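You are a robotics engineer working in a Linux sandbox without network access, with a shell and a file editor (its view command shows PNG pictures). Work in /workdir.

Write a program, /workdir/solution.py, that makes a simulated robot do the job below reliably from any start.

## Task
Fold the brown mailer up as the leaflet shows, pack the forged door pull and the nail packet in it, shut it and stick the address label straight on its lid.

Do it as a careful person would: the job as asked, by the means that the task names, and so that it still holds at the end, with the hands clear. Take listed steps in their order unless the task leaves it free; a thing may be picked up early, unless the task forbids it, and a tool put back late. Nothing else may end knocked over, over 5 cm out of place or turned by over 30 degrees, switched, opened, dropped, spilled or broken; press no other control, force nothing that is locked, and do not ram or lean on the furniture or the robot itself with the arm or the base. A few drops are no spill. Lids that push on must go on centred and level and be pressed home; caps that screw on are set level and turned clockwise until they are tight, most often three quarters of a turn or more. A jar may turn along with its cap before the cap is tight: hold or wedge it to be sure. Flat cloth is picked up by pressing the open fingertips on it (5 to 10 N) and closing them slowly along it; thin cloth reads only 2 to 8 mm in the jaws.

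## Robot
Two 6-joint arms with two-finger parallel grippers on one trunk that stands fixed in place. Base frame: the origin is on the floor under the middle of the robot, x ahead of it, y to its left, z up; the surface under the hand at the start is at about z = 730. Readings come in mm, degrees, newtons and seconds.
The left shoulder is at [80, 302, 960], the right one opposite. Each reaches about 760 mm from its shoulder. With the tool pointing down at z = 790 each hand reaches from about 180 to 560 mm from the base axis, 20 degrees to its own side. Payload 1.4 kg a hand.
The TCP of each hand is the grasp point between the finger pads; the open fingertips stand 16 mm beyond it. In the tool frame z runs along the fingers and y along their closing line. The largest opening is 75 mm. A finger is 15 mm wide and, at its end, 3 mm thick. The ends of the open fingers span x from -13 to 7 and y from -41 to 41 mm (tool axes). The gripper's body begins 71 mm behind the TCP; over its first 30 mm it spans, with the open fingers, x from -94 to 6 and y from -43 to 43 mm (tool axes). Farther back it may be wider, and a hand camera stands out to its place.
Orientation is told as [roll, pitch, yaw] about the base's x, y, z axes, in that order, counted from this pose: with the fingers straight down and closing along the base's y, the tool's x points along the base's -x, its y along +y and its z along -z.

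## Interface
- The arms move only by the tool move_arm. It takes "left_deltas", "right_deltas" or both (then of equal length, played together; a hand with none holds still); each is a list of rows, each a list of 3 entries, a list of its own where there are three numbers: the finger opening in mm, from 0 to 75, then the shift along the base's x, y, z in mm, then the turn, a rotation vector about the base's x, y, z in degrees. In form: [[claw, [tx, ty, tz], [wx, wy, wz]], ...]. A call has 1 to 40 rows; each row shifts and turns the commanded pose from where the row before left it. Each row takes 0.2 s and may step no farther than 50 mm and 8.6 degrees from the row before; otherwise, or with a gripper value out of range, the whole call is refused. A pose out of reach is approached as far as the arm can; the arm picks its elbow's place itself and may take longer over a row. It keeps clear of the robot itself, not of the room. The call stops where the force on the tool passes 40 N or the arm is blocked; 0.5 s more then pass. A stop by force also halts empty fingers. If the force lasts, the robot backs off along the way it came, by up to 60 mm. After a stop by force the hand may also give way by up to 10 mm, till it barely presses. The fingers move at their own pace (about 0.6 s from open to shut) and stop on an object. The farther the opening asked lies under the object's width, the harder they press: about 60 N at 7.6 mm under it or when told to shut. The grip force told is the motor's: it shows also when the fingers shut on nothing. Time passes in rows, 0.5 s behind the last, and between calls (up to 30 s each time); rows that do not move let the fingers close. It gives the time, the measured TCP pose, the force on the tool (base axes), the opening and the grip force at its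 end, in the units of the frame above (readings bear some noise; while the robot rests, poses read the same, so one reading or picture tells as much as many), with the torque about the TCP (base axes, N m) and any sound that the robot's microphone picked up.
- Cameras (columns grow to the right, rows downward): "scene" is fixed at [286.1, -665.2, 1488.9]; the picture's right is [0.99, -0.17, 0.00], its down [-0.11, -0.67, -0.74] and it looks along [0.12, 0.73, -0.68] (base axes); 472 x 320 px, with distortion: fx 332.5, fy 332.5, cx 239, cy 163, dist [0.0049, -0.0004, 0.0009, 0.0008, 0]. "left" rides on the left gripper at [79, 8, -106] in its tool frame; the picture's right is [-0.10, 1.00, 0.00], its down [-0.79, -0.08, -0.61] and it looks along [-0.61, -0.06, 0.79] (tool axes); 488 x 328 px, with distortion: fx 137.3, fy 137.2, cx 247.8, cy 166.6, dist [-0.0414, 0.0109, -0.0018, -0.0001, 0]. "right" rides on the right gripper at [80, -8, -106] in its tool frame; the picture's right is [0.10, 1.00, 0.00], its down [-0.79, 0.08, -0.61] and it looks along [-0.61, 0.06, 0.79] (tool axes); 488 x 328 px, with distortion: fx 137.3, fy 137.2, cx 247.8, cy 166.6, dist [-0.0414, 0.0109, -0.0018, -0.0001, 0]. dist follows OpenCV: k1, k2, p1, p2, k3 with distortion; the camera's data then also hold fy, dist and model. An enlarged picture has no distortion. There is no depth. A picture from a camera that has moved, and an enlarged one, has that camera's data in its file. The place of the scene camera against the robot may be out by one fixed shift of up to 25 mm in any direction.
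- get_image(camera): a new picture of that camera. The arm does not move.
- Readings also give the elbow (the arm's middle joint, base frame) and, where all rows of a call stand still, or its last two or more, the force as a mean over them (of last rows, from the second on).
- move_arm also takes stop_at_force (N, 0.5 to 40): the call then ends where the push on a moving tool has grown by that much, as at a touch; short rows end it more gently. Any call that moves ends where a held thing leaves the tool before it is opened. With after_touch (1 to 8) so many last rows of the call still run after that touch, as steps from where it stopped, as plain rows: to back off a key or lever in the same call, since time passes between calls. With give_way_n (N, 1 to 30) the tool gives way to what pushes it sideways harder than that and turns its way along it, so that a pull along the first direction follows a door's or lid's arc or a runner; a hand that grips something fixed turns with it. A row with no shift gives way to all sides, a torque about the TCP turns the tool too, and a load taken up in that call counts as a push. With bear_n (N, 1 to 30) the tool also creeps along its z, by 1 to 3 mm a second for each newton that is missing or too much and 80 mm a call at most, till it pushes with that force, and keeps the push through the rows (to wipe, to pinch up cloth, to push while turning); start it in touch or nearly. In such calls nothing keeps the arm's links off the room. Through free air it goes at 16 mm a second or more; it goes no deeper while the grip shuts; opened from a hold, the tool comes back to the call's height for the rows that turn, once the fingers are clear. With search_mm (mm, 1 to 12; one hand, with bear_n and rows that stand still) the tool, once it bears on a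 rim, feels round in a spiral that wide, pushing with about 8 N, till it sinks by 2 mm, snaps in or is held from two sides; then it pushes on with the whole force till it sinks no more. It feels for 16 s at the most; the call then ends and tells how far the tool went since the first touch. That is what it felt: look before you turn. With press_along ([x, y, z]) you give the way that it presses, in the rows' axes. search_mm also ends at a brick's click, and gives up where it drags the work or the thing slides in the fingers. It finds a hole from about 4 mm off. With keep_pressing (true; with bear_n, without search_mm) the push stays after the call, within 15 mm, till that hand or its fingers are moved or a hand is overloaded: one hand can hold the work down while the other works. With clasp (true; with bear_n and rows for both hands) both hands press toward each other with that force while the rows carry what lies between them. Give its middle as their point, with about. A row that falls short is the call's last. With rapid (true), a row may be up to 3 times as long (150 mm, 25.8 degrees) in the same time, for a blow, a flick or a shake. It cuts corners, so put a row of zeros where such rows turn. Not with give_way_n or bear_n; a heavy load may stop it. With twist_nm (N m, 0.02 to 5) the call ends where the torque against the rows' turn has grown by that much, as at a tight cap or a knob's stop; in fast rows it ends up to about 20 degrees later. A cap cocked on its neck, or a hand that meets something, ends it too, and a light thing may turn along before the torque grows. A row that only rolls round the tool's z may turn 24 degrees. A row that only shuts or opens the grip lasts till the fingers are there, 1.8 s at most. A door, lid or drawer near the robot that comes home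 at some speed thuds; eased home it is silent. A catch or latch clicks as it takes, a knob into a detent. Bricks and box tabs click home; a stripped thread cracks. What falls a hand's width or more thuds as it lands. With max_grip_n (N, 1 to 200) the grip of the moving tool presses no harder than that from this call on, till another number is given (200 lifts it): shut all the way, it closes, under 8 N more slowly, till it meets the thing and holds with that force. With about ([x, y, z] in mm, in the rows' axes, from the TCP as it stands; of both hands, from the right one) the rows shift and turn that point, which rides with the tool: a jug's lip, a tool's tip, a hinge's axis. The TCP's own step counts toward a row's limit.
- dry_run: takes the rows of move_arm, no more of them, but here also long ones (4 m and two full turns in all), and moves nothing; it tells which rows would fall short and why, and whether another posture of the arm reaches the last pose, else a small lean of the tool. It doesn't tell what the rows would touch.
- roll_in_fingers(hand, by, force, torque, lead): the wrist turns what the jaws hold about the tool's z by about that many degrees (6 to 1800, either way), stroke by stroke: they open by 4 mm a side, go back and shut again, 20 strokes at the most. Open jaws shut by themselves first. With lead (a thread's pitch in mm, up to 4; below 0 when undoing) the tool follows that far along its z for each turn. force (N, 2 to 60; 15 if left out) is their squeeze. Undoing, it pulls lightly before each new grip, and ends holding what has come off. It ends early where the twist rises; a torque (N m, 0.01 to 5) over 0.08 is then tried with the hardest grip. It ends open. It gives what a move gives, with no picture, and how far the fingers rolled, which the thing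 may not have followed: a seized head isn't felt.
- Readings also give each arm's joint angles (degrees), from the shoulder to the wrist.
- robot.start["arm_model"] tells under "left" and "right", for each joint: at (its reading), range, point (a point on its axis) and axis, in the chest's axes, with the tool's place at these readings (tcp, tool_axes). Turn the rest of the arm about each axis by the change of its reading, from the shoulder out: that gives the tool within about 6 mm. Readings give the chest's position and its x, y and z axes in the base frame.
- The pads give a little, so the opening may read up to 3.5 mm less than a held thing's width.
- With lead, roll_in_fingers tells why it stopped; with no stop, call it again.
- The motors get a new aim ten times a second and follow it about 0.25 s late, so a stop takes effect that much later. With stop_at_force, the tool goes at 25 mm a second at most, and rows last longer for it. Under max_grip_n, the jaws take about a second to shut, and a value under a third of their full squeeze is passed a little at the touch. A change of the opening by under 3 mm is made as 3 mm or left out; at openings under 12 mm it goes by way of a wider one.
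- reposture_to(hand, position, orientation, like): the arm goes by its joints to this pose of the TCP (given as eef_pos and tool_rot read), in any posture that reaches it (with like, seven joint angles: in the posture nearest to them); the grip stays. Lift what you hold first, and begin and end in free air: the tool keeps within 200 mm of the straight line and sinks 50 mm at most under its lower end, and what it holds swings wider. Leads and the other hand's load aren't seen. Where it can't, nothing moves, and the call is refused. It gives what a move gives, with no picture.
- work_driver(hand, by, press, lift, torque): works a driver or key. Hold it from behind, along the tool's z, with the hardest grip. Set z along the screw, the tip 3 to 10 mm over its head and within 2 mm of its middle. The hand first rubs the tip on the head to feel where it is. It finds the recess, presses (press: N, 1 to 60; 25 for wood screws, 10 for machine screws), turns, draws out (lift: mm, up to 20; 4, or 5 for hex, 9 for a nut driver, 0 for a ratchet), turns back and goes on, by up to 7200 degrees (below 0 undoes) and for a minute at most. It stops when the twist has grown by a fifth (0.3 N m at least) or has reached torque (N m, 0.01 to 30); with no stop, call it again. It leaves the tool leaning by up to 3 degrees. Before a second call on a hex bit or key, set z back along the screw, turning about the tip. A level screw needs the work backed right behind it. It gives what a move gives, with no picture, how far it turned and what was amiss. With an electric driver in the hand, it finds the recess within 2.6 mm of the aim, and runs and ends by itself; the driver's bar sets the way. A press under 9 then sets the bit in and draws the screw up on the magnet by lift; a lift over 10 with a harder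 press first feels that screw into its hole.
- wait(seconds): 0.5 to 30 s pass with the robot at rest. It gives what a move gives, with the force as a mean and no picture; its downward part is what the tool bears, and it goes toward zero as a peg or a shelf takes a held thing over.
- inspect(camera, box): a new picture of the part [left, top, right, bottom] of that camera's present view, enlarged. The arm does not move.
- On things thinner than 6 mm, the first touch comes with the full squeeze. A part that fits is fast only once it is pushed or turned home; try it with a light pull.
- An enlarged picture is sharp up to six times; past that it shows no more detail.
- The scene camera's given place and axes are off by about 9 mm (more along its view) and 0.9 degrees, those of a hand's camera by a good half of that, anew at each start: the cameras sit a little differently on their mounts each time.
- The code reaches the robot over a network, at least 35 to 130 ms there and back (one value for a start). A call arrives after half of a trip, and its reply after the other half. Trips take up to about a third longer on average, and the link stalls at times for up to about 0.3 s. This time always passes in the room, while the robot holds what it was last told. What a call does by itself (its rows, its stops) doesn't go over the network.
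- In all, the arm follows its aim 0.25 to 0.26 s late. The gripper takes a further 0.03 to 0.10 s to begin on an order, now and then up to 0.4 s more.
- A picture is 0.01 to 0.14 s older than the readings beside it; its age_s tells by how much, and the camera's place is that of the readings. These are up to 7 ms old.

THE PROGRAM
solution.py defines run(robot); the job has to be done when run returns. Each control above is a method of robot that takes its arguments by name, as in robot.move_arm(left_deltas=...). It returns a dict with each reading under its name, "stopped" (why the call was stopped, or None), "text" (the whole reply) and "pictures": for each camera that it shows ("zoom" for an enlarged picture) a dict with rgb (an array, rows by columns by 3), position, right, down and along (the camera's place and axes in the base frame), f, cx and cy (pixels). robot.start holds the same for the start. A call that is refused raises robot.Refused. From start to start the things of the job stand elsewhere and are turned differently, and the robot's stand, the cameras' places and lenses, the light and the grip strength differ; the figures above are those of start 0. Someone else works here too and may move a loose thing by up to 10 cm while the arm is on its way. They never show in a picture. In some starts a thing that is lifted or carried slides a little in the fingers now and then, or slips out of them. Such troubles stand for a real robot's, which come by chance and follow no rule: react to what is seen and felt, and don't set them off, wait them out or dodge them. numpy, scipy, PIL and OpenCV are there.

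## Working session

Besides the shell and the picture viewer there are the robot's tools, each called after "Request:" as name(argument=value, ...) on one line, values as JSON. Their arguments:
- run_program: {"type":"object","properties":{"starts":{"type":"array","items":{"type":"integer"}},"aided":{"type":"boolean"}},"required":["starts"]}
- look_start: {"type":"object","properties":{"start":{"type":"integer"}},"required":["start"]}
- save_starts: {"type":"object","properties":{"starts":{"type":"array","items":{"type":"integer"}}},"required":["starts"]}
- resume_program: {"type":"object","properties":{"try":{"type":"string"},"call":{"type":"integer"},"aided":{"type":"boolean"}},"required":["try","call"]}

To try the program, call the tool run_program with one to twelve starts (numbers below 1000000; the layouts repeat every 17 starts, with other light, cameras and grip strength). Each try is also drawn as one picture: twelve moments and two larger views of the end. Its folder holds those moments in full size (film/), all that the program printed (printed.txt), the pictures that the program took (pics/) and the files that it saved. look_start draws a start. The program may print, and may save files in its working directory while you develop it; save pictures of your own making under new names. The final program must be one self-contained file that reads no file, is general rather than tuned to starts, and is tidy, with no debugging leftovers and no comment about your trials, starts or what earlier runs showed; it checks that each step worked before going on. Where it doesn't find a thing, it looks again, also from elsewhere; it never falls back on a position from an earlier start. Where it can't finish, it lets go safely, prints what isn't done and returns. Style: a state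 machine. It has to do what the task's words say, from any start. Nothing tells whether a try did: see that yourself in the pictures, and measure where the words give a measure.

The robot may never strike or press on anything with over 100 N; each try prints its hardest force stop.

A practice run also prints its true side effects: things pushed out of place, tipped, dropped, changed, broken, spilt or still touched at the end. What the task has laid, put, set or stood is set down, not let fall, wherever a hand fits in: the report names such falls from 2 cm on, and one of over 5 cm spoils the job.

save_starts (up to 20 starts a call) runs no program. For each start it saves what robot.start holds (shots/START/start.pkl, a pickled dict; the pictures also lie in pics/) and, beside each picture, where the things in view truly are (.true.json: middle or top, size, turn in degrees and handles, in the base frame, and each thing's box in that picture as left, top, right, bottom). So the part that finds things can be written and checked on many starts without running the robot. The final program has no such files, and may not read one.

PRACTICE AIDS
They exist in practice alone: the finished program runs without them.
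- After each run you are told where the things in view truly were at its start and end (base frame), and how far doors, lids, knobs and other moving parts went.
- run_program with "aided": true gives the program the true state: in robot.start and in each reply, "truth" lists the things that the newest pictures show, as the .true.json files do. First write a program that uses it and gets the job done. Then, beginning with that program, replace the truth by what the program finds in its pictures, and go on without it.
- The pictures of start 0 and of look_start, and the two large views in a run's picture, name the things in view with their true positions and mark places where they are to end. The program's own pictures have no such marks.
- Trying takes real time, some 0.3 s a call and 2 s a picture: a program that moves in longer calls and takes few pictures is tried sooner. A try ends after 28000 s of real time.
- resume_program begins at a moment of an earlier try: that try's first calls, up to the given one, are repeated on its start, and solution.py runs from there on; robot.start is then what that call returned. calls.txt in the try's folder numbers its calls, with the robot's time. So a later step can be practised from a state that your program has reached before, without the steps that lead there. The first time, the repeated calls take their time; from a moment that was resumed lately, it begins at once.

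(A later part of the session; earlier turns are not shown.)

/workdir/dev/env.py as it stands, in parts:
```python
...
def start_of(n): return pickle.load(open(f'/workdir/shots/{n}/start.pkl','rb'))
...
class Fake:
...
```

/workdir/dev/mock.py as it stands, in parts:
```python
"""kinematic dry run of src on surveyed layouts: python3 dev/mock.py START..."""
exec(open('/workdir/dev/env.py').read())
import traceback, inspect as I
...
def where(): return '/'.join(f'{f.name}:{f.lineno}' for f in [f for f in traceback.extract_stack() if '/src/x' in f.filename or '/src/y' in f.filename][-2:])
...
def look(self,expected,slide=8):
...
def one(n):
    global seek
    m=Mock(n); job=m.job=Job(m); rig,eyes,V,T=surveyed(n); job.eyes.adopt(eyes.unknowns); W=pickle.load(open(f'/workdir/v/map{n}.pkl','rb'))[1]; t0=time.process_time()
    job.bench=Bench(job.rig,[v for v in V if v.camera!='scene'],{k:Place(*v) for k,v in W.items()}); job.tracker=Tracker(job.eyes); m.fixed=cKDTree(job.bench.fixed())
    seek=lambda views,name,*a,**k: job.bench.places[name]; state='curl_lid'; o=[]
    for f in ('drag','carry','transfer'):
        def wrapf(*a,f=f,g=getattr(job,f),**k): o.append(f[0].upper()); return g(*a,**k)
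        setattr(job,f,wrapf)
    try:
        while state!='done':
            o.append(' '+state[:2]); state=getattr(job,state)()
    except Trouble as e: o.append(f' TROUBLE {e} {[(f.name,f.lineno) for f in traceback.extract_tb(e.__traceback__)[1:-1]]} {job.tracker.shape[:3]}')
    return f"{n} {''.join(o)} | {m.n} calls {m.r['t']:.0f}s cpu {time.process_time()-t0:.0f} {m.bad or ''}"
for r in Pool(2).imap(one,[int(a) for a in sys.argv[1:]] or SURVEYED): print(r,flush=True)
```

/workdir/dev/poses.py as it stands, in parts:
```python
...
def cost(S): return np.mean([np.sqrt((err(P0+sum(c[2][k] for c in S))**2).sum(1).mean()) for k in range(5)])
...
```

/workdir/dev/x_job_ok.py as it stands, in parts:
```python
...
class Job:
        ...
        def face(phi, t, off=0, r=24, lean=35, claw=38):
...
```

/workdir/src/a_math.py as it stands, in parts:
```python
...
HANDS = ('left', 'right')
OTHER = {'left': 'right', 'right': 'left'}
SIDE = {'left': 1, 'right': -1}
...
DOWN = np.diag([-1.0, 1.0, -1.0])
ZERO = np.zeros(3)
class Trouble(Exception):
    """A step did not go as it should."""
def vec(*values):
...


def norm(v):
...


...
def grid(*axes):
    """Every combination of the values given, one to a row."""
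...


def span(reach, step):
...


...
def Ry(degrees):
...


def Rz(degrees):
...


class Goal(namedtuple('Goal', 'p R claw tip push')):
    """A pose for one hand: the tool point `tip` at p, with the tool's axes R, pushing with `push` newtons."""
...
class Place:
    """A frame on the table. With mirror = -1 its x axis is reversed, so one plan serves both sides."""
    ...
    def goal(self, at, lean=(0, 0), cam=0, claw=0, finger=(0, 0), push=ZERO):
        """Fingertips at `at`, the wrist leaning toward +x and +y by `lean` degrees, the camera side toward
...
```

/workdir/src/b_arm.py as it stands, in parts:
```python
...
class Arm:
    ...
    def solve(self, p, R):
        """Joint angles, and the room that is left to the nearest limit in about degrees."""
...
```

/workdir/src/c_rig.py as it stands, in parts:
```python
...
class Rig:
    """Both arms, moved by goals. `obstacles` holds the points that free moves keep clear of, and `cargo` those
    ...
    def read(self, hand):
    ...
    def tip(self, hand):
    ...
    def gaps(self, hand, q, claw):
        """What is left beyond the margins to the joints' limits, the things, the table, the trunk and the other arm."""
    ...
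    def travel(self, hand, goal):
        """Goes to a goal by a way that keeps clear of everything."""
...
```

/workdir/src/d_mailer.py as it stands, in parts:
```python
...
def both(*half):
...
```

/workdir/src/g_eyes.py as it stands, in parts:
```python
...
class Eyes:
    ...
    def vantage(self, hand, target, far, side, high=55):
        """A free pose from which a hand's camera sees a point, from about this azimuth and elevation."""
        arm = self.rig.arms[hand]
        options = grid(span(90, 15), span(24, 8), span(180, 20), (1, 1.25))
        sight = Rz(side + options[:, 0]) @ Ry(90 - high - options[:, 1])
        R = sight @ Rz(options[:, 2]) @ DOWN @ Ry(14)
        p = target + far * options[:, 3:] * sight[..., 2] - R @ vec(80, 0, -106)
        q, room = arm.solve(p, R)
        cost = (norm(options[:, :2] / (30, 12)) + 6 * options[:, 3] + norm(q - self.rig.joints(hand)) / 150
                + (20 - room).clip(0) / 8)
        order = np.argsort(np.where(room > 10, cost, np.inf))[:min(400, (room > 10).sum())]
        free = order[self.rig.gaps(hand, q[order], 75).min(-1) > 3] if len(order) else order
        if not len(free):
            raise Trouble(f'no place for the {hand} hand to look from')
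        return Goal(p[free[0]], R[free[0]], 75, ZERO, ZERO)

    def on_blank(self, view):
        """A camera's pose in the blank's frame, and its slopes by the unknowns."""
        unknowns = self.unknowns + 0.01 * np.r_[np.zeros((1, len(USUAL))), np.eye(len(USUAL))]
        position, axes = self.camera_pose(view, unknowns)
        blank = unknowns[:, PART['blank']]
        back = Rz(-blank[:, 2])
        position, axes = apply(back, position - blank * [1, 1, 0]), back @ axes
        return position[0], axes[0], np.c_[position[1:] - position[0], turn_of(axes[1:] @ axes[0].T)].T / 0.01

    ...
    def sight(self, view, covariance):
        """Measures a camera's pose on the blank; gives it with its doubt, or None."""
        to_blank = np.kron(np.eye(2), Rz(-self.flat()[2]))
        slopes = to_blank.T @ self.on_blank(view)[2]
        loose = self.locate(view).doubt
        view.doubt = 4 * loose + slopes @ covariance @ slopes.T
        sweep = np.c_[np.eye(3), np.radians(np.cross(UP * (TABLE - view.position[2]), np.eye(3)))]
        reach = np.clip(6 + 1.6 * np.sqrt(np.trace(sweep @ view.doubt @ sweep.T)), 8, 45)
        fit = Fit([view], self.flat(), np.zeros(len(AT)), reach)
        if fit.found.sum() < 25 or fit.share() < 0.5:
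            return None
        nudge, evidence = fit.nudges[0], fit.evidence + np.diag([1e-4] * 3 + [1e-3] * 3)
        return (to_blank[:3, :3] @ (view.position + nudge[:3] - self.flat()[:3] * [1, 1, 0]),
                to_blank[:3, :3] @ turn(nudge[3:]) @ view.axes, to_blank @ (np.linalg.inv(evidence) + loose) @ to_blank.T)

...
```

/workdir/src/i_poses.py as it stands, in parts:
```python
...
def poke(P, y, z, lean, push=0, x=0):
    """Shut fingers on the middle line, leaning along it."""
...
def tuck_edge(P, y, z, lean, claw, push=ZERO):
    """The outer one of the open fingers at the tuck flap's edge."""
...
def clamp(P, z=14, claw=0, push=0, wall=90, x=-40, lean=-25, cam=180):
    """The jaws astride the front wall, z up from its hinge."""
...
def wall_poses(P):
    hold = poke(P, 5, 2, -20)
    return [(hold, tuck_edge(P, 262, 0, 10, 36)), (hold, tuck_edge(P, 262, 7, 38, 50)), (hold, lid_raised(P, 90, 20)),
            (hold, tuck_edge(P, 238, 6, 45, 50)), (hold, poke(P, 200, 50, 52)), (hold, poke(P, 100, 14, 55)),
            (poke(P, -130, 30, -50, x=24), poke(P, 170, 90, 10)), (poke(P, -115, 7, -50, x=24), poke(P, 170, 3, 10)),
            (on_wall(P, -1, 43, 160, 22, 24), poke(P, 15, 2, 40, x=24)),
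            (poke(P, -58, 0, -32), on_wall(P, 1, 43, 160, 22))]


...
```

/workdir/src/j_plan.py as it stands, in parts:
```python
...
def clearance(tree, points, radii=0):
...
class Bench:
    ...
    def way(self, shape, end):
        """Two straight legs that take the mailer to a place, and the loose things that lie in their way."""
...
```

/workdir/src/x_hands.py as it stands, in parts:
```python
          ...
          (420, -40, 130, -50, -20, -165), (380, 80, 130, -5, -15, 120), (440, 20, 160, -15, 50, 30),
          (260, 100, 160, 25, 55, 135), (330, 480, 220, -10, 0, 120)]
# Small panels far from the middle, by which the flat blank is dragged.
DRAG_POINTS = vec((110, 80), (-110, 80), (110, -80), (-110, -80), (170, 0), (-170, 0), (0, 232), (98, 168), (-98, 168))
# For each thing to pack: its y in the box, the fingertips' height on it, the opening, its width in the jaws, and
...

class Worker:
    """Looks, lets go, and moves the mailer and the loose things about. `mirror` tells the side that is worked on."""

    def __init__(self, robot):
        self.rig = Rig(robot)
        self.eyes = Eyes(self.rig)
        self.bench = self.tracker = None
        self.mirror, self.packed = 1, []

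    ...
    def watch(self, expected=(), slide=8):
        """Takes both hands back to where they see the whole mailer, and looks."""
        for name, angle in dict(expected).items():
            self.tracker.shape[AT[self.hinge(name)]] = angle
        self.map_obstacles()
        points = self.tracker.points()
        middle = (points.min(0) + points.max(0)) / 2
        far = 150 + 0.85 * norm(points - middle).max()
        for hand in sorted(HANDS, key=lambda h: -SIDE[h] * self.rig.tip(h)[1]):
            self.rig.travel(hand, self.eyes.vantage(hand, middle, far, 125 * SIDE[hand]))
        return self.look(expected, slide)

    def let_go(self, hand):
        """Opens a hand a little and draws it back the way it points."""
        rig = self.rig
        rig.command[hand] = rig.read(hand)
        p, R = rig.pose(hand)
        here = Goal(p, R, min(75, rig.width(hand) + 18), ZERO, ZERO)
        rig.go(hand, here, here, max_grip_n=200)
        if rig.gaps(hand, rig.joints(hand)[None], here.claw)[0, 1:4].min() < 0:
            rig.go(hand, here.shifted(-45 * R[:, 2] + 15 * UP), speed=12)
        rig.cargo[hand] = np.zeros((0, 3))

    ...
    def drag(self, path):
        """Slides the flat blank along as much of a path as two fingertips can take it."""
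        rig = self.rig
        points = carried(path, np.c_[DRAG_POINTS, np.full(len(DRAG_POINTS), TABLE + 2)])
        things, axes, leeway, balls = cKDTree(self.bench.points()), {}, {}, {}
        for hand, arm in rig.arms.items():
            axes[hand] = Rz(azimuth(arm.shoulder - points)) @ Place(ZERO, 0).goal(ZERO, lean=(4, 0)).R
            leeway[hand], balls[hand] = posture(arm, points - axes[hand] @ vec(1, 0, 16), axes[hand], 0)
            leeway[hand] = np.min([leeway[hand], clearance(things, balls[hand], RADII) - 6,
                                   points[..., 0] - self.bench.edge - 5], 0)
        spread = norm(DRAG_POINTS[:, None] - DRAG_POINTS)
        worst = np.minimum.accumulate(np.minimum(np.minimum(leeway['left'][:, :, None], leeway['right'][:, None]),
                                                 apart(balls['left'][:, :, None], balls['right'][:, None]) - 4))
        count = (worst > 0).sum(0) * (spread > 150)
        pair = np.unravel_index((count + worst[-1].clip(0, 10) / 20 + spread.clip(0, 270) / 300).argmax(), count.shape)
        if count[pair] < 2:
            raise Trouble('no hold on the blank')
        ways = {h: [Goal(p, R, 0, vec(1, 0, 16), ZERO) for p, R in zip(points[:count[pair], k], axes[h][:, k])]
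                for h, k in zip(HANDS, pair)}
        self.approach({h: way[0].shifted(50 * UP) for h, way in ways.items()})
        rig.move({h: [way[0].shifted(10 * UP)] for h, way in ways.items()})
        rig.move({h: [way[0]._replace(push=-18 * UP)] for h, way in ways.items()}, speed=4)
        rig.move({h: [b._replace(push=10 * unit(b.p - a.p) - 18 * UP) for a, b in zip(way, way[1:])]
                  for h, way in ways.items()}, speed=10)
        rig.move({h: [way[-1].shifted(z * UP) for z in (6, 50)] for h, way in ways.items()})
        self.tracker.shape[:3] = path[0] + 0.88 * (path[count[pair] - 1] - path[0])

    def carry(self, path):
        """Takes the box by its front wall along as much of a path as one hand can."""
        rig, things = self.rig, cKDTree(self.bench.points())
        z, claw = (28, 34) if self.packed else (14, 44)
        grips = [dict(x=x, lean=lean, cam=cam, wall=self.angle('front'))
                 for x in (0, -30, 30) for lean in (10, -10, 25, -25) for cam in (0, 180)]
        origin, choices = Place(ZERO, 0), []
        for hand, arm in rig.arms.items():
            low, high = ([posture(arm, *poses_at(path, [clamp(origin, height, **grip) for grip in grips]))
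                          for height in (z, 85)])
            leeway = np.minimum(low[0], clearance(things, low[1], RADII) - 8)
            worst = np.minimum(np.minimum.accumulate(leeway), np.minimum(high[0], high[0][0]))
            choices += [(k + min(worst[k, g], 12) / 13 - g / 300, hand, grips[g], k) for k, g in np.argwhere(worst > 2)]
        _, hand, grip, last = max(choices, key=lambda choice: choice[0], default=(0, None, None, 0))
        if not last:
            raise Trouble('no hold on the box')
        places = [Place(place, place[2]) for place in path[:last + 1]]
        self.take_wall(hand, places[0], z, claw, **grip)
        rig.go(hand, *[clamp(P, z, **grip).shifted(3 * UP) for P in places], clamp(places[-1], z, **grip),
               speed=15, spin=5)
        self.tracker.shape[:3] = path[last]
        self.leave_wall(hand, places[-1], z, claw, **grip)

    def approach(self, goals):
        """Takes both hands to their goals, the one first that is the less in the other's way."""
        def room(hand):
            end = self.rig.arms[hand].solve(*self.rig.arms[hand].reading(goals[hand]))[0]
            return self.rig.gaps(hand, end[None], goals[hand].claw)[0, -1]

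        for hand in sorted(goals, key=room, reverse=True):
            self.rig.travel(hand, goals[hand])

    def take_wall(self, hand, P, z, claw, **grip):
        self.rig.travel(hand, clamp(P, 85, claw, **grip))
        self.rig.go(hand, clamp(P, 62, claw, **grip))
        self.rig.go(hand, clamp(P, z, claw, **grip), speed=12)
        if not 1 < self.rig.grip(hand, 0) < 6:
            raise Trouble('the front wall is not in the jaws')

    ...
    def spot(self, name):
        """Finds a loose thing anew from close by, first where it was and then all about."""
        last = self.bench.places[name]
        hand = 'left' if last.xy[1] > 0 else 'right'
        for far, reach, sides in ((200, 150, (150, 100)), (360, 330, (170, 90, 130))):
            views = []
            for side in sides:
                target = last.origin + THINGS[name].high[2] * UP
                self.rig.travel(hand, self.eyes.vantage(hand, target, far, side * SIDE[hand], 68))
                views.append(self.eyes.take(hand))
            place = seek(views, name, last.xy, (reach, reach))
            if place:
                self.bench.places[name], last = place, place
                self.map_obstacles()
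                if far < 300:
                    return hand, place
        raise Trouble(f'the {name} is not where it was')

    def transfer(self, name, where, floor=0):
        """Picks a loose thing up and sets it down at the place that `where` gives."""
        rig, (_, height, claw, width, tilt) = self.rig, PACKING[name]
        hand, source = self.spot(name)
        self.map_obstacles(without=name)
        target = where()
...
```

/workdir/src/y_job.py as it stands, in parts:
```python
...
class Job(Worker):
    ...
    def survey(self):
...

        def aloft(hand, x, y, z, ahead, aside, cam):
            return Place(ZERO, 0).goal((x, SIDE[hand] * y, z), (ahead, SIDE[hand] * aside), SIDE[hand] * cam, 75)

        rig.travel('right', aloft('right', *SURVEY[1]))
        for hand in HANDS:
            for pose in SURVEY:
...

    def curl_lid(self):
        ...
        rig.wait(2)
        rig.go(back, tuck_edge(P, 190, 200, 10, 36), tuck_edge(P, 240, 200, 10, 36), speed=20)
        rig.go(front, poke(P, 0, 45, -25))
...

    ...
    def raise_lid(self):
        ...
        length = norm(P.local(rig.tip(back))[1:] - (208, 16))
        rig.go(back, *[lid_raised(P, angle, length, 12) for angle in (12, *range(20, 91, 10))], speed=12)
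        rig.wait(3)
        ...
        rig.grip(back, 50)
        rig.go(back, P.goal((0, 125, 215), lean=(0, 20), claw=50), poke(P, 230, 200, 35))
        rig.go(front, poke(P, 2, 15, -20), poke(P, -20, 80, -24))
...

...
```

```bash
cd /workdir && OMP_NUM_THREADS=1 python3 dev/mock.py 0 2>&1 | grep -B7 -m1 "^ValueError"
```

```text
                                                                                                                                                    ~~~~~~~~~~~~~~~^^
  File "/workdir/src/j_plan.py", line 66, in fixed
    return np.r_[self.furniture, outline_of('label', self.places['label'])]
                                 ~~~~~~~~~~^^^^^^^^^^^^^^^^^^^^^^^^^^^^^^^
  File "/workdir/src/h_things.py", line 70, in outline_of
    _, low, high = THINGS[name]
    ^^^^^^^^^^^^
ValueError: too many values to unpack (expected 3)
```

```bash
cd /workdir && sed -i 's/    _, low, high = THINGS\[name\]/    low, high = THINGS[name].low, THINGS[name].high/' src/h_things.py && OMP_NUM_THREADS=1 python3 dev/mock.py 0 14 2>&1 | grep -B7 -m1 -E "^[A-Za-z]*Error|^14" | cut -c1-900
```

```text
0  cuTDDD fr ra ba eaC si eaC TROUBLE the left arm is in the way [('ears', 155), ('station', 87), ('wrapf', 43), ('carry', 136), ('take_wall', 152)] [400.  40. -90.] | 223 calls 422s cpu 40 {('station:87/drag:116', 'room right'): -1, ('raise_lid:113', 'room left'): 0, ('carry:136/take_wall:152', 'gap'): -4, ('carry:136/take_wall:153', 'gap'): -14, ('carry:136/take_wall:154', 'gap'): -19, ('carry:136/take_wall:155', 'gap'): -9, ('station:87/carry:137', 'gap'): -14, ('carry:140/leave_wall:161', 'gap'): -1, ('station:74/watch:57', 'gap'): -1}
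14  cuTDD fr ra TROUBLE no place for the left hand to look from [('raise_lid', 115), ('watch', 57)] [326.7 190.7   5.2] | 90 calls 160s cpu 9 {('station:87/drag:114', 'body right'): -6}
```

```bash
cd /workdir && cat > dev/sub.py <<'E'
def sub(p,*pairs):
    p='/workdir/src/'+p; s=open(p).read()
    for a,b in zip(pairs[::2],pairs[1::2]):
        assert a in s,(p,a); s=s.replace(a,b)
    open(p,'w').write(s)
def cut(p,a,b,new):
    p='/workdir/src/'+p; s=open(p).read(); i=s.index(a); j=s.index(b,i) if b else len(s)
    open(p,'w').write(s[:i]+new+s[j:])
E
python3 - <<'E'
exec(open('/workdir/dev/sub.py').read())
cut('g_eyes.py',"        order = np.argsort(np.where(room > 10","    def on_blank",'''        order = np.nonzero(room > 10)[0][np.argsort(cost[room > 10])]
        for first in range(0, len(order), 200):
            some = order[first:first + 200]
            for k in some[self.rig.gaps(hand, q[some], 75).min(-1) > 3][:1]:
                return Goal(p[k], R[k], 75, ZERO, ZERO)
        raise Trouble(f'no place for the {hand} hand to look from')

''')
sub('x_hands.py',"(260, 100, 160, 25, 55, 135), (330, 480, 220, -10, 0, 120)]","(260, 100, 160, 25, 55, 135), (330, 480, 220, -10, 0, 120)]\nREST = (340, 520, 230, -10, 15, 120)",
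"class Worker:",'''def aloft(hand, x, y, z, ahead, aside, cam):
    return Place(ZERO, 0).goal((x, SIDE[hand] * y, z), (ahead, SIDE[hand] * aside), SIDE[hand] * cam, 75)


class Worker:''',
"        self.take_wall(hand, places[0]","        self.retire(OTHER[hand])\n        self.take_wall(hand, places[0]",
"        self.rig.travel(hand, clamp(P, 85, claw, **grip))","        self.approach({hand: clamp(P, 85, claw, **grip)})",
'''        """Takes both hands to their goals, the one first that is the less in the other's way."""''','''        """Takes one idle hand or both to their goals. The other hand makes room if need be."""''',
'''            self.rig.travel(hand, goals[hand])
''','''            if room(hand) < 0 and self.rig.goal[OTHER[hand]] is not goals.get(OTHER[hand]):
                self.retire(OTHER[hand])
            self.rig.travel(hand, goals[hand])

    def retire(self, hand):
        self.rig.travel(hand, aloft(hand, *REST))
''',"        hand, source = self.spot(name)","        hand, source = self.spot(name)\n        self.retire(OTHER[hand])")
cut('y_job.py',"\n        def aloft(","        rig.travel('right', aloft",'')
sub('y_job.py',"P.goal((0, 125, 215), lean=(0, 20), claw=50), poke(P, 230, 200, 35)","tuck_edge(P, 150, 200, 25, 50), poke(P, 230, 200, 35)")
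sub('i_poses.py',"(hold, poke(P, 100, 14, 55)),","(hold, poke(P, 100, 14, 55)),\n            (hold, tuck_edge(P, 150, 200, 25, 50)), (hold, tuck_edge(P, 190, 190, 10, 36)),")
sub('y_job.py',"tuck_edge(P, 190, 200, 10, 36), tuck_edge(P, 240, 200, 10, 36)","tuck_edge(P, 190, 190, 10, 36), tuck_edge(P, 240, 190, 20, 36)")
E
OMP_NUM_THREADS=1 timeout 570 python3 dev/mock.py 0 14 8 6 2>&1 | grep -B7 -m4 -E "^[A-Za-z]*Error|^[0-9]" | cut -c1-900
```

```text
0  cuTDDD fr ra ba eaC si eaC si paT paT wi wi tu shC | 443 calls 876s cpu 87 {('station:92/drag:121', 'room right'): -1, ('raise_lid:109', 'room left'): 0}
14  cuTDD fr ra TROUBLE no place for the left hand to look from [('raise_lid', 111), ('watch', 62)] [326.7 190.7   5.2] | 91 calls 169s cpu 9 {('station:92/drag:119', 'body right'): -6}
8  cuTDD fr ra ba eaCC si eaC si paCT paT wi wi tuC shC | 471 calls 950s cpu 87 {('station:92/drag:119', 'body left'): -7, ('raise_lid:109', 'room left'): -2}
6  cuDDDD fr ra ba eaC si eaC si paT paT wi wi tu shC | 436 calls 854s cpu 62 {('station:92/drag:119', 'body right'): -4}
```

```bash
cd /workdir && python3 - <<'E'
exec(open('/workdir/dev/sub.py').read())
sub('x_hands.py',"np.min([leeway[hand], clearance(things","np.min([leeway[hand] - 5, clearance(things")
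E
cat > /tmp/r.py <<'E'
exec(open('/workdir/dev/env.py').read())
rig=Rig(Fake(start_of(14))); arm=rig.arms['left']
for target,far in ((vec(326,240,800),345),(vec(326,240,800),280),(vec(380,40,800),345),(vec(380,40,800),280)):
    options = grid(span(90, 15), span(24, 8), span(180, 20), (1, 1.25,.8))
    sight = Rz(125 + options[:, 0]) @ Ry(90 - 55 - options[:, 1]); R = sight @ Rz(options[:, 2]) @ DOWN @ Ry(14)
    p = target + far * options[:, 3:] * sight[..., 2] - R @ vec(80, 0, -106); q, room = arm.solve(p, R)
    k=room>10; g=rig.gaps('left',q[k],75); ok=g[:,:-1].min(1)>3; print(k.sum(),(g>3).sum(0),ok.sum(),sorted({(int(a+125),int(b+55),c) for a,b,_,c in options[k][ok].tolist() if c<=1 and abs(b)<9}))
E
python3 /tmp/r.py
```

```text
1311 [1311 1311 1311 1302  699  553 1159] 369 [(65, 55, 0.8), (65, 63, 0.8), (80, 47, 0.8), (80, 55, 0.8), (80, 63, 0.8), (95, 47, 0.8), (95, 55, 0.8), (95, 63, 0.8), (110, 47, 0.8), (110, 55, 0.8), (110, 63, 0.8), (125, 47, 0.8), (125, 55, 0.8), (125, 63, 0.8), (140, 47, 0.8), (140, 47, 1.0), (140, 55, 0.8), (140, 55, 1.0), (140, 63, 0.8), (140, 63, 1.0), (155, 63, 0.8), (155, 63, 1.0), (170, 63, 0.8), (185, 55, 0.8), (185, 63, 0.8), (185, 63, 1.0), (200, 47, 0.8), (200, 47, 1.0), (200, 55, 0.8), (200, 63, 0.8), (215, 47, 0.8), (215, 55, 0.8), (215, 63, 0.8)]
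2223 [2223 2223 2223 2184 1273 1196 1928] 865 [(35, 63, 0.8), (50, 55, 0.8), (50, 63, 0.8), (65, 47, 0.8), (65, 55, 0.8), (65, 63, 0.8), (65, 63, 1.0), (80, 47, 0.8), (80, 47, 1.0), (80, 55, 0.8), (80, 55, 1.0), (80, 63, 0.8), (80, 63, 1.0), (95, 47, 0.8), (95, 47, 1.0), (95, 55, 0.8), (95, 55, 1.0), (95, 63, 0.8), (95, 63, 1.0), (110, 47, 0.8), (110, 47, 1.0), (110, 55, 0.8), (110, 55, 1.0), (110, 63, 0.8), (110, 63, 1.0), (125, 47, 0.8), (125, 47, 1.0), (125, 55, 0.8), (125, 55, 1.0), (125, 63, 0.8), (125, 63, 1.0), (140, 47, 1.0), (140, 55, 0.8), (140, 55, 1.0), (140, 63, 0.8), (140, 63, 1.0), (155, 55, 0.8), (155, 63, 0.8), (155, 63, 1.0), (170, 63, 0.8), (170, 63, 1.0), (185, 55, 0.8), (185, 55, 1.0), (185, 63, 0.8), (185, 63, 1.0), (200, 47, 1.0), (200, 55, 0.8), (200, 55, 1.0), (200, 63, 0.8), (200, 63, 1.0), (215, 47, 1.0), (215, 55, 0.8), (215, 55, 1.0), (215, 63, 0.8), (215, 63, 1.0)]
1539 [1539 1539 1539 1539 1100 1083  748] 807 [(50, 63, 0.8), (65, 47, 0.8), (65, 55, 0.8), (65, 63, 0.8), (65, 63, 1.0), (80, 47, 0.8), (80, 47, 1.0), (80, 55, 0.8), (80, 55, 1.0), (80, 63, 0.8), (80, 63, 1.0), (95, 47, 0.8), (95, 47, 1.0), (95, 55, 0.8), (95, 55, 1.0), (95, 63, 0.8), (95, 63, 1.0), (110, 47, 0.8), (110, 47, 1.0), (110, 55, 0.8), (110, 55, 1.0), (110, 63, 0.8), (110, 63, 1.0), (125, 47, 0.8), (125, 47, 1.0), (125, 55, 0.8), (125, 55, 1.0), (125, 63, 0.8), (125, 63, 1.0), (140, 47, 0.8), (140, 55, 0.8), (140, 55, 1.0), (140, 63, 0.8), (140, 63, 1.0), (155, 47, 0.8), (155, 47, 1.0), (155, 55, 0.8), (155, 55, 1.0), (155, 63, 0.8), (155, 63, 1.0), (170, 47, 0.8), (170, 47, 1.0), (170, 55, 0.8), (170, 55, 1.0), (170, 63, 0.8), (170, 63, 1.0), (185, 47, 0.8), (185, 47, 1.0), (185, 55, 0.8), (185, 55, 1.0), (185, 63, 0.8), (185, 63, 1.0), (200, 47, 0.8), (200, 47, 1.0),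 (200, 55, 0.8), (200, 55, 1.0), (200, 63, 0.8), (200, 63, 1.0), (215, 47, 0.8), (215, 55, 0.8), (215, 63, 0.8)]
2074 [2074 2074 2074 2056 1543 1770  760] 1372 [(35, 63, 0.8), (50, 47, 0.8), (50, 55, 0.8), (50, 63, 0.8), (50, 63, 1.0), (65, 47, 0.8), (65, 47, 1.0), (65, 55, 0.8), (65, 55, 1.0), (65, 63, 0.8), (65, 63, 1.0), (80, 47, 0.8), (80, 47, 1.0), (80, 55, 0.8), (80, 55, 1.0), (80, 63, 0.8), (80, 63, 1.0), (95, 47, 0.8), (95, 47, 1.0), (95, 55, 0.8), (95, 55, 1.0), (95, 63, 0.8), (95, 63, 1.0), (110, 47, 0.8), (110, 47, 1.0), (110, 55, 0.8), (110, 55, 1.0), (110, 63, 0.8), (110, 63, 1.0), (125, 47, 0.8), (125, 47, 1.0), (125, 55, 0.8), (125, 55, 1.0), (125, 63, 0.8), (125, 63, 1.0), (140, 47, 0.8), (140, 47, 1.0), (140, 55, 0.8), (140, 55, 1.0), (140, 63, 0.8), (140, 63, 1.0), (155, 47, 0.8), (155, 47, 1.0), (155, 55, 0.8), (155, 55, 1.0), (155, 63, 0.8), (155, 63, 1.0), (170, 47, 0.8), (170, 47, 1.0), (170, 55, 0.8), (170, 55, 1.0), (170, 63, 0.8), (170, 63, 1.0), (185, 47, 0.8), (185, 47, 1.0), (185, 55, 0.8), (185, 55, 1.0), (185, 63, 0.8), (185, 63, 1.0), (200, 47, 0.8), (200, 47, 1.0), (200, 55, 0.8), (200, 55, 1.0), (200, 63, 0.8), (200, 63, 1.0), (215, 47, 0.8), (215, 47, 1.0), (215, 55, 0.8), (215, 55, 1.0), (215, 63, 0.8), (215, 63, 1.0)]
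```

```bash
cd /workdir && python3 - <<'E'
exec(open('/workdir/dev/sub.py').read())
sub('g_eyes.py',"(1, 1.25))","(0.82, 1, 1.2))","6 * options[:, 3]","5 * abs(options[:, 3] - 1)","        raise Trouble(f'no place for the {hand} hand to look from')\n","        return None\n",
"from about this azimuth and elevation.","from about this azimuth and elevation; or None.")
sub('x_hands.py',"self.rig.travel(hand, self.eyes.vantage(hand, middle, far, 125 * SIDE[hand]))","self.face(hand, middle, far, 125 * SIDE[hand])",
"self.rig.travel(hand, self.eyes.vantage(hand, target, far, side * SIDE[hand], 68))","self.face(hand, target, far, side * SIDE[hand], 68)",
"    def let_go(self",'''    def face(self, hand, *sight):
        """Takes an idle hand to where it sees a point."""
        goal = self.eyes.vantage(hand, *sight)
        if not goal:
            self.retire(OTHER[hand])
        self.rig.travel(hand, goal or self.eyes.vantage(hand, *sight) or aloft(hand, *REST))

    def let_go(self''')
E
OMP_NUM_THREADS=1 timeout 578 python3 dev/mock.py 14 1 2 3 4 5 7 10 11 12 2>&1 | grep -B7 -m12 -E "^[A-Za-z]*Error|^[0-9]" | cut -c1-700
```

```text
14  cuTDDD TROUBLE no hold on the blank [('curl_lid', 32), ('station', 99), ('wrapf', 43)] [332.3 183.    9.6] | 33 calls 60s cpu 9 
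1  cuTDD fr ra ba eaC si eaC si paCT paT wi wi tuC shC | 457 calls 890s cpu 152 
2  cuTDD fr ra ba eaC si eaC si paT paT wi wi tu shC | 435 calls 853s cpu 142 
3  cuTDD fr ra ba eaC si ea si paT paT wi wi tu shC | 424 calls 828s cpu 109 
4  cuDD fr ra ba eaC si eaC si paCT paT wi TROUBLE no free way for the left hand [('wing', 227), ('station', 86), ('watch', 62), ('face', 70), ('travel', 133)] [380.  40. -90.] | 326 calls 626s cpu 86 
5  cuD fr ra ba eaCC si eaC si paCT paT wi TROUBLE no free way for the left hand [('wing', 227), ('station', 86), ('watch', 62), ('face', 70), ('travel', 133)] [380.  40. -90.] | 331 calls 652s cpu 60 {('raise_lid:109', 'room left'): -3, ('watch:62/face:70', 'room left'): 0}
7  cuD fr ra ba eaC si eaC si paT paT wi wi tu shC | 412 calls 810s cpu 108 
10  cuD fr ra ba eaC si eaC si paT paT wi wi tuC shC | 424 calls 823s cpu 69 
11  cuD fr ra ba eaC si eaC si paT paT wi wi tu shC | 412 calls 807s cpu 58 {('tuck:262', 'room right'): -2, ('tuck:263', 'room right'): -2}
12  cuTTDDD fr ra ba eaC si eaC si paT paT wi wiC tuC shC | 483 calls 942s cpu 128 
```

```bash
cd /workdir && python3 - <<'E'
exec(open('/workdir/dev/sub.py').read())
sub('x_hands.py',"DRAG_POINTS = vec((110, 80), (-110, 80), (110, -80), (-110, -80), (170, 0), (-170, 0), (0, 232), (98, 168), (-98, 168))","DRAG_POINTS = np.r_[both((110, 80), (110, -80), (170, 0), (98, 168), (30, 232), (50, -80)), [(0, -78)]]")
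s=open('/workdir/dev/mock.py').read()
s=s.replace("    except Trouble as e: o.append","    except Trouble as e:\n        tb=e.__traceback__\n        while tb.tb_next: tb=tb.tb_next\n        L=tb.tb_frame.f_locals\n        if 'ends' in L: o.append(f\"{L['ends']} {job.rig.gaps(L['hand'],np.linspace(*L['ends'],6),L['claw']).round()}\")\n        o.append")
open('/workdir/dev/mock.py','w').write(s)
E
OMP_NUM_THREADS=1 timeout 578 python3 dev/mock.py 14 5 2>&1 | tail -12 | cut -c1-500
```

```text
14  cuTD fr ra ba eaC si eaC si paCT paT wi wi tuC shC | 451 calls 900s cpu 71 {('raise_lid:109', 'room left'): -2}
5  cuD fr ra ba eaCC si eaC si paCT paT wi[[ 44.8  41.3  82.6  53.9  90.1 -42.2]
 [ 20.7  19.4  83.5  59.4  69.2   8.9]] [[ 28.  49.   6.  61. 106. 213.   2.]
 [ 27.  59.  -6.  87. 118. 200.  -5.]
 [ 26.  58. -12. 113. 137. 186. -13.]
 [ 25.  59.   3. 140. 123. 170.  -6.]
 [ 24.  61.  25. 168. 111. 152.  -3.]
 [ 23.  72.  49. 197. 102. 134.   8.]] TROUBLE no free way for the left hand [('wing', 227), ('station', 86), ('watch', 62), ('face', 70), ('travel', 133)] [380.  40. -90.] | 331 calls 652s cpu 55 {('raise_lid:109', 'room left'): -3, ('watch:62/face:70', 'room left'): 0}
```

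```bash
cd /workdir && python3 - <<'E'
exec(open('/workdir/dev/sub.py').read())
cut('x_hands.py',"        far = 150 + 0.85","    def let_go",'''        far = 215 + 0.55 * norm(points - middle).max()
        for hand in sorted(HANDS, key=lambda h: SIDE[h] * self.rig.tip(h)[1]):
            goal, target = self.posts[hand]
            if goal is not self.rig.goal[hand] or norm(target - middle) > 25:
                self.face(hand, middle, far, 115 * SIDE[hand])
                self.posts[hand] = self.rig.goal[hand], middle
        return self.look(expected, slide)

    def face(self, hand, *sight):
        """Takes an idle hand to where it sees a point."""
        try:
            self.rig.travel(hand, self.eyes.vantage(hand, *sight))
        except Trouble:
            self.retire(OTHER[hand])
            self.rig.travel(hand, self.eyes.vantage(hand, *sight))

''')
sub('x_hands.py',"self.mirror, self.packed = 1, []","self.mirror, self.packed, self.views = 1, [], []\n        self.posts = {hand: (None, ZERO) for hand in HANDS}")
sub('g_eyes.py',"        return None\n\n    def on_blank","        raise Trouble(f'no place for the {hand} hand to look from')\n\n    def on_blank"," and elevation; or None."," and elevation.")
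sub('y_job.py',"(12, *range(20, 91, 10))","(12, *range(20, 91, 10))")
E
grep -n "" src/y_job.py | sed -n 109p; OMP_NUM_THREADS=1 timeout 578 python3 dev/mock.py 4 5 13 15 16 14 2>&1 | tail -12 | cut -c1-500
```

```text
109:        rig.go(back, tuck_edge(P, 150, 200, 25, 50), poke(P, 230, 200, 35))
4  cuDD fr ra ba eaC si eaC si paCT paT wi wi tuC shC | 420 calls 824s cpu 120 
5  cuD fr ra ba eaCC si eaC si paCT paT wi wi tuC shC | 424 calls 852s cpu 69 {('raise_lid:109', 'room left'): -3, ('watch:65/face:72', 'room left'): 0}
13  cuD fr ra ba eaC si eaC si paCT paT wi wi tuC shC | 412 calls 833s cpu 44 
15  cuTDDD fr ra ba eaC si eaC si paT paT wi wi tu shC | 422 calls 851s cpu 126 {('shut:280', 'gap'): 0}
16  cuTTDD fr ra ba eaC si eaC si paCT paT wi wi tuC shC | 450 calls 903s cpu 99 {('wing:235', 'gap'): -6}
14  cuTD fr ra ba eaC si eaC si paCT paT wi wi tuC shC | 427 calls 873s cpu 86 {('raise_lid:109', 'room left'): -2}
```

```bash
cd /workdir && sed -i 's/rig.go(back, tuck_edge(P, 150, 200, 25, 50), poke(P, 230, 200, 35))/rig.go(back, tuck_edge(P, 150, 200, 25, 50))/' src/y_job.py && TRUTH=1 ./b
```

```text
(no output)
```

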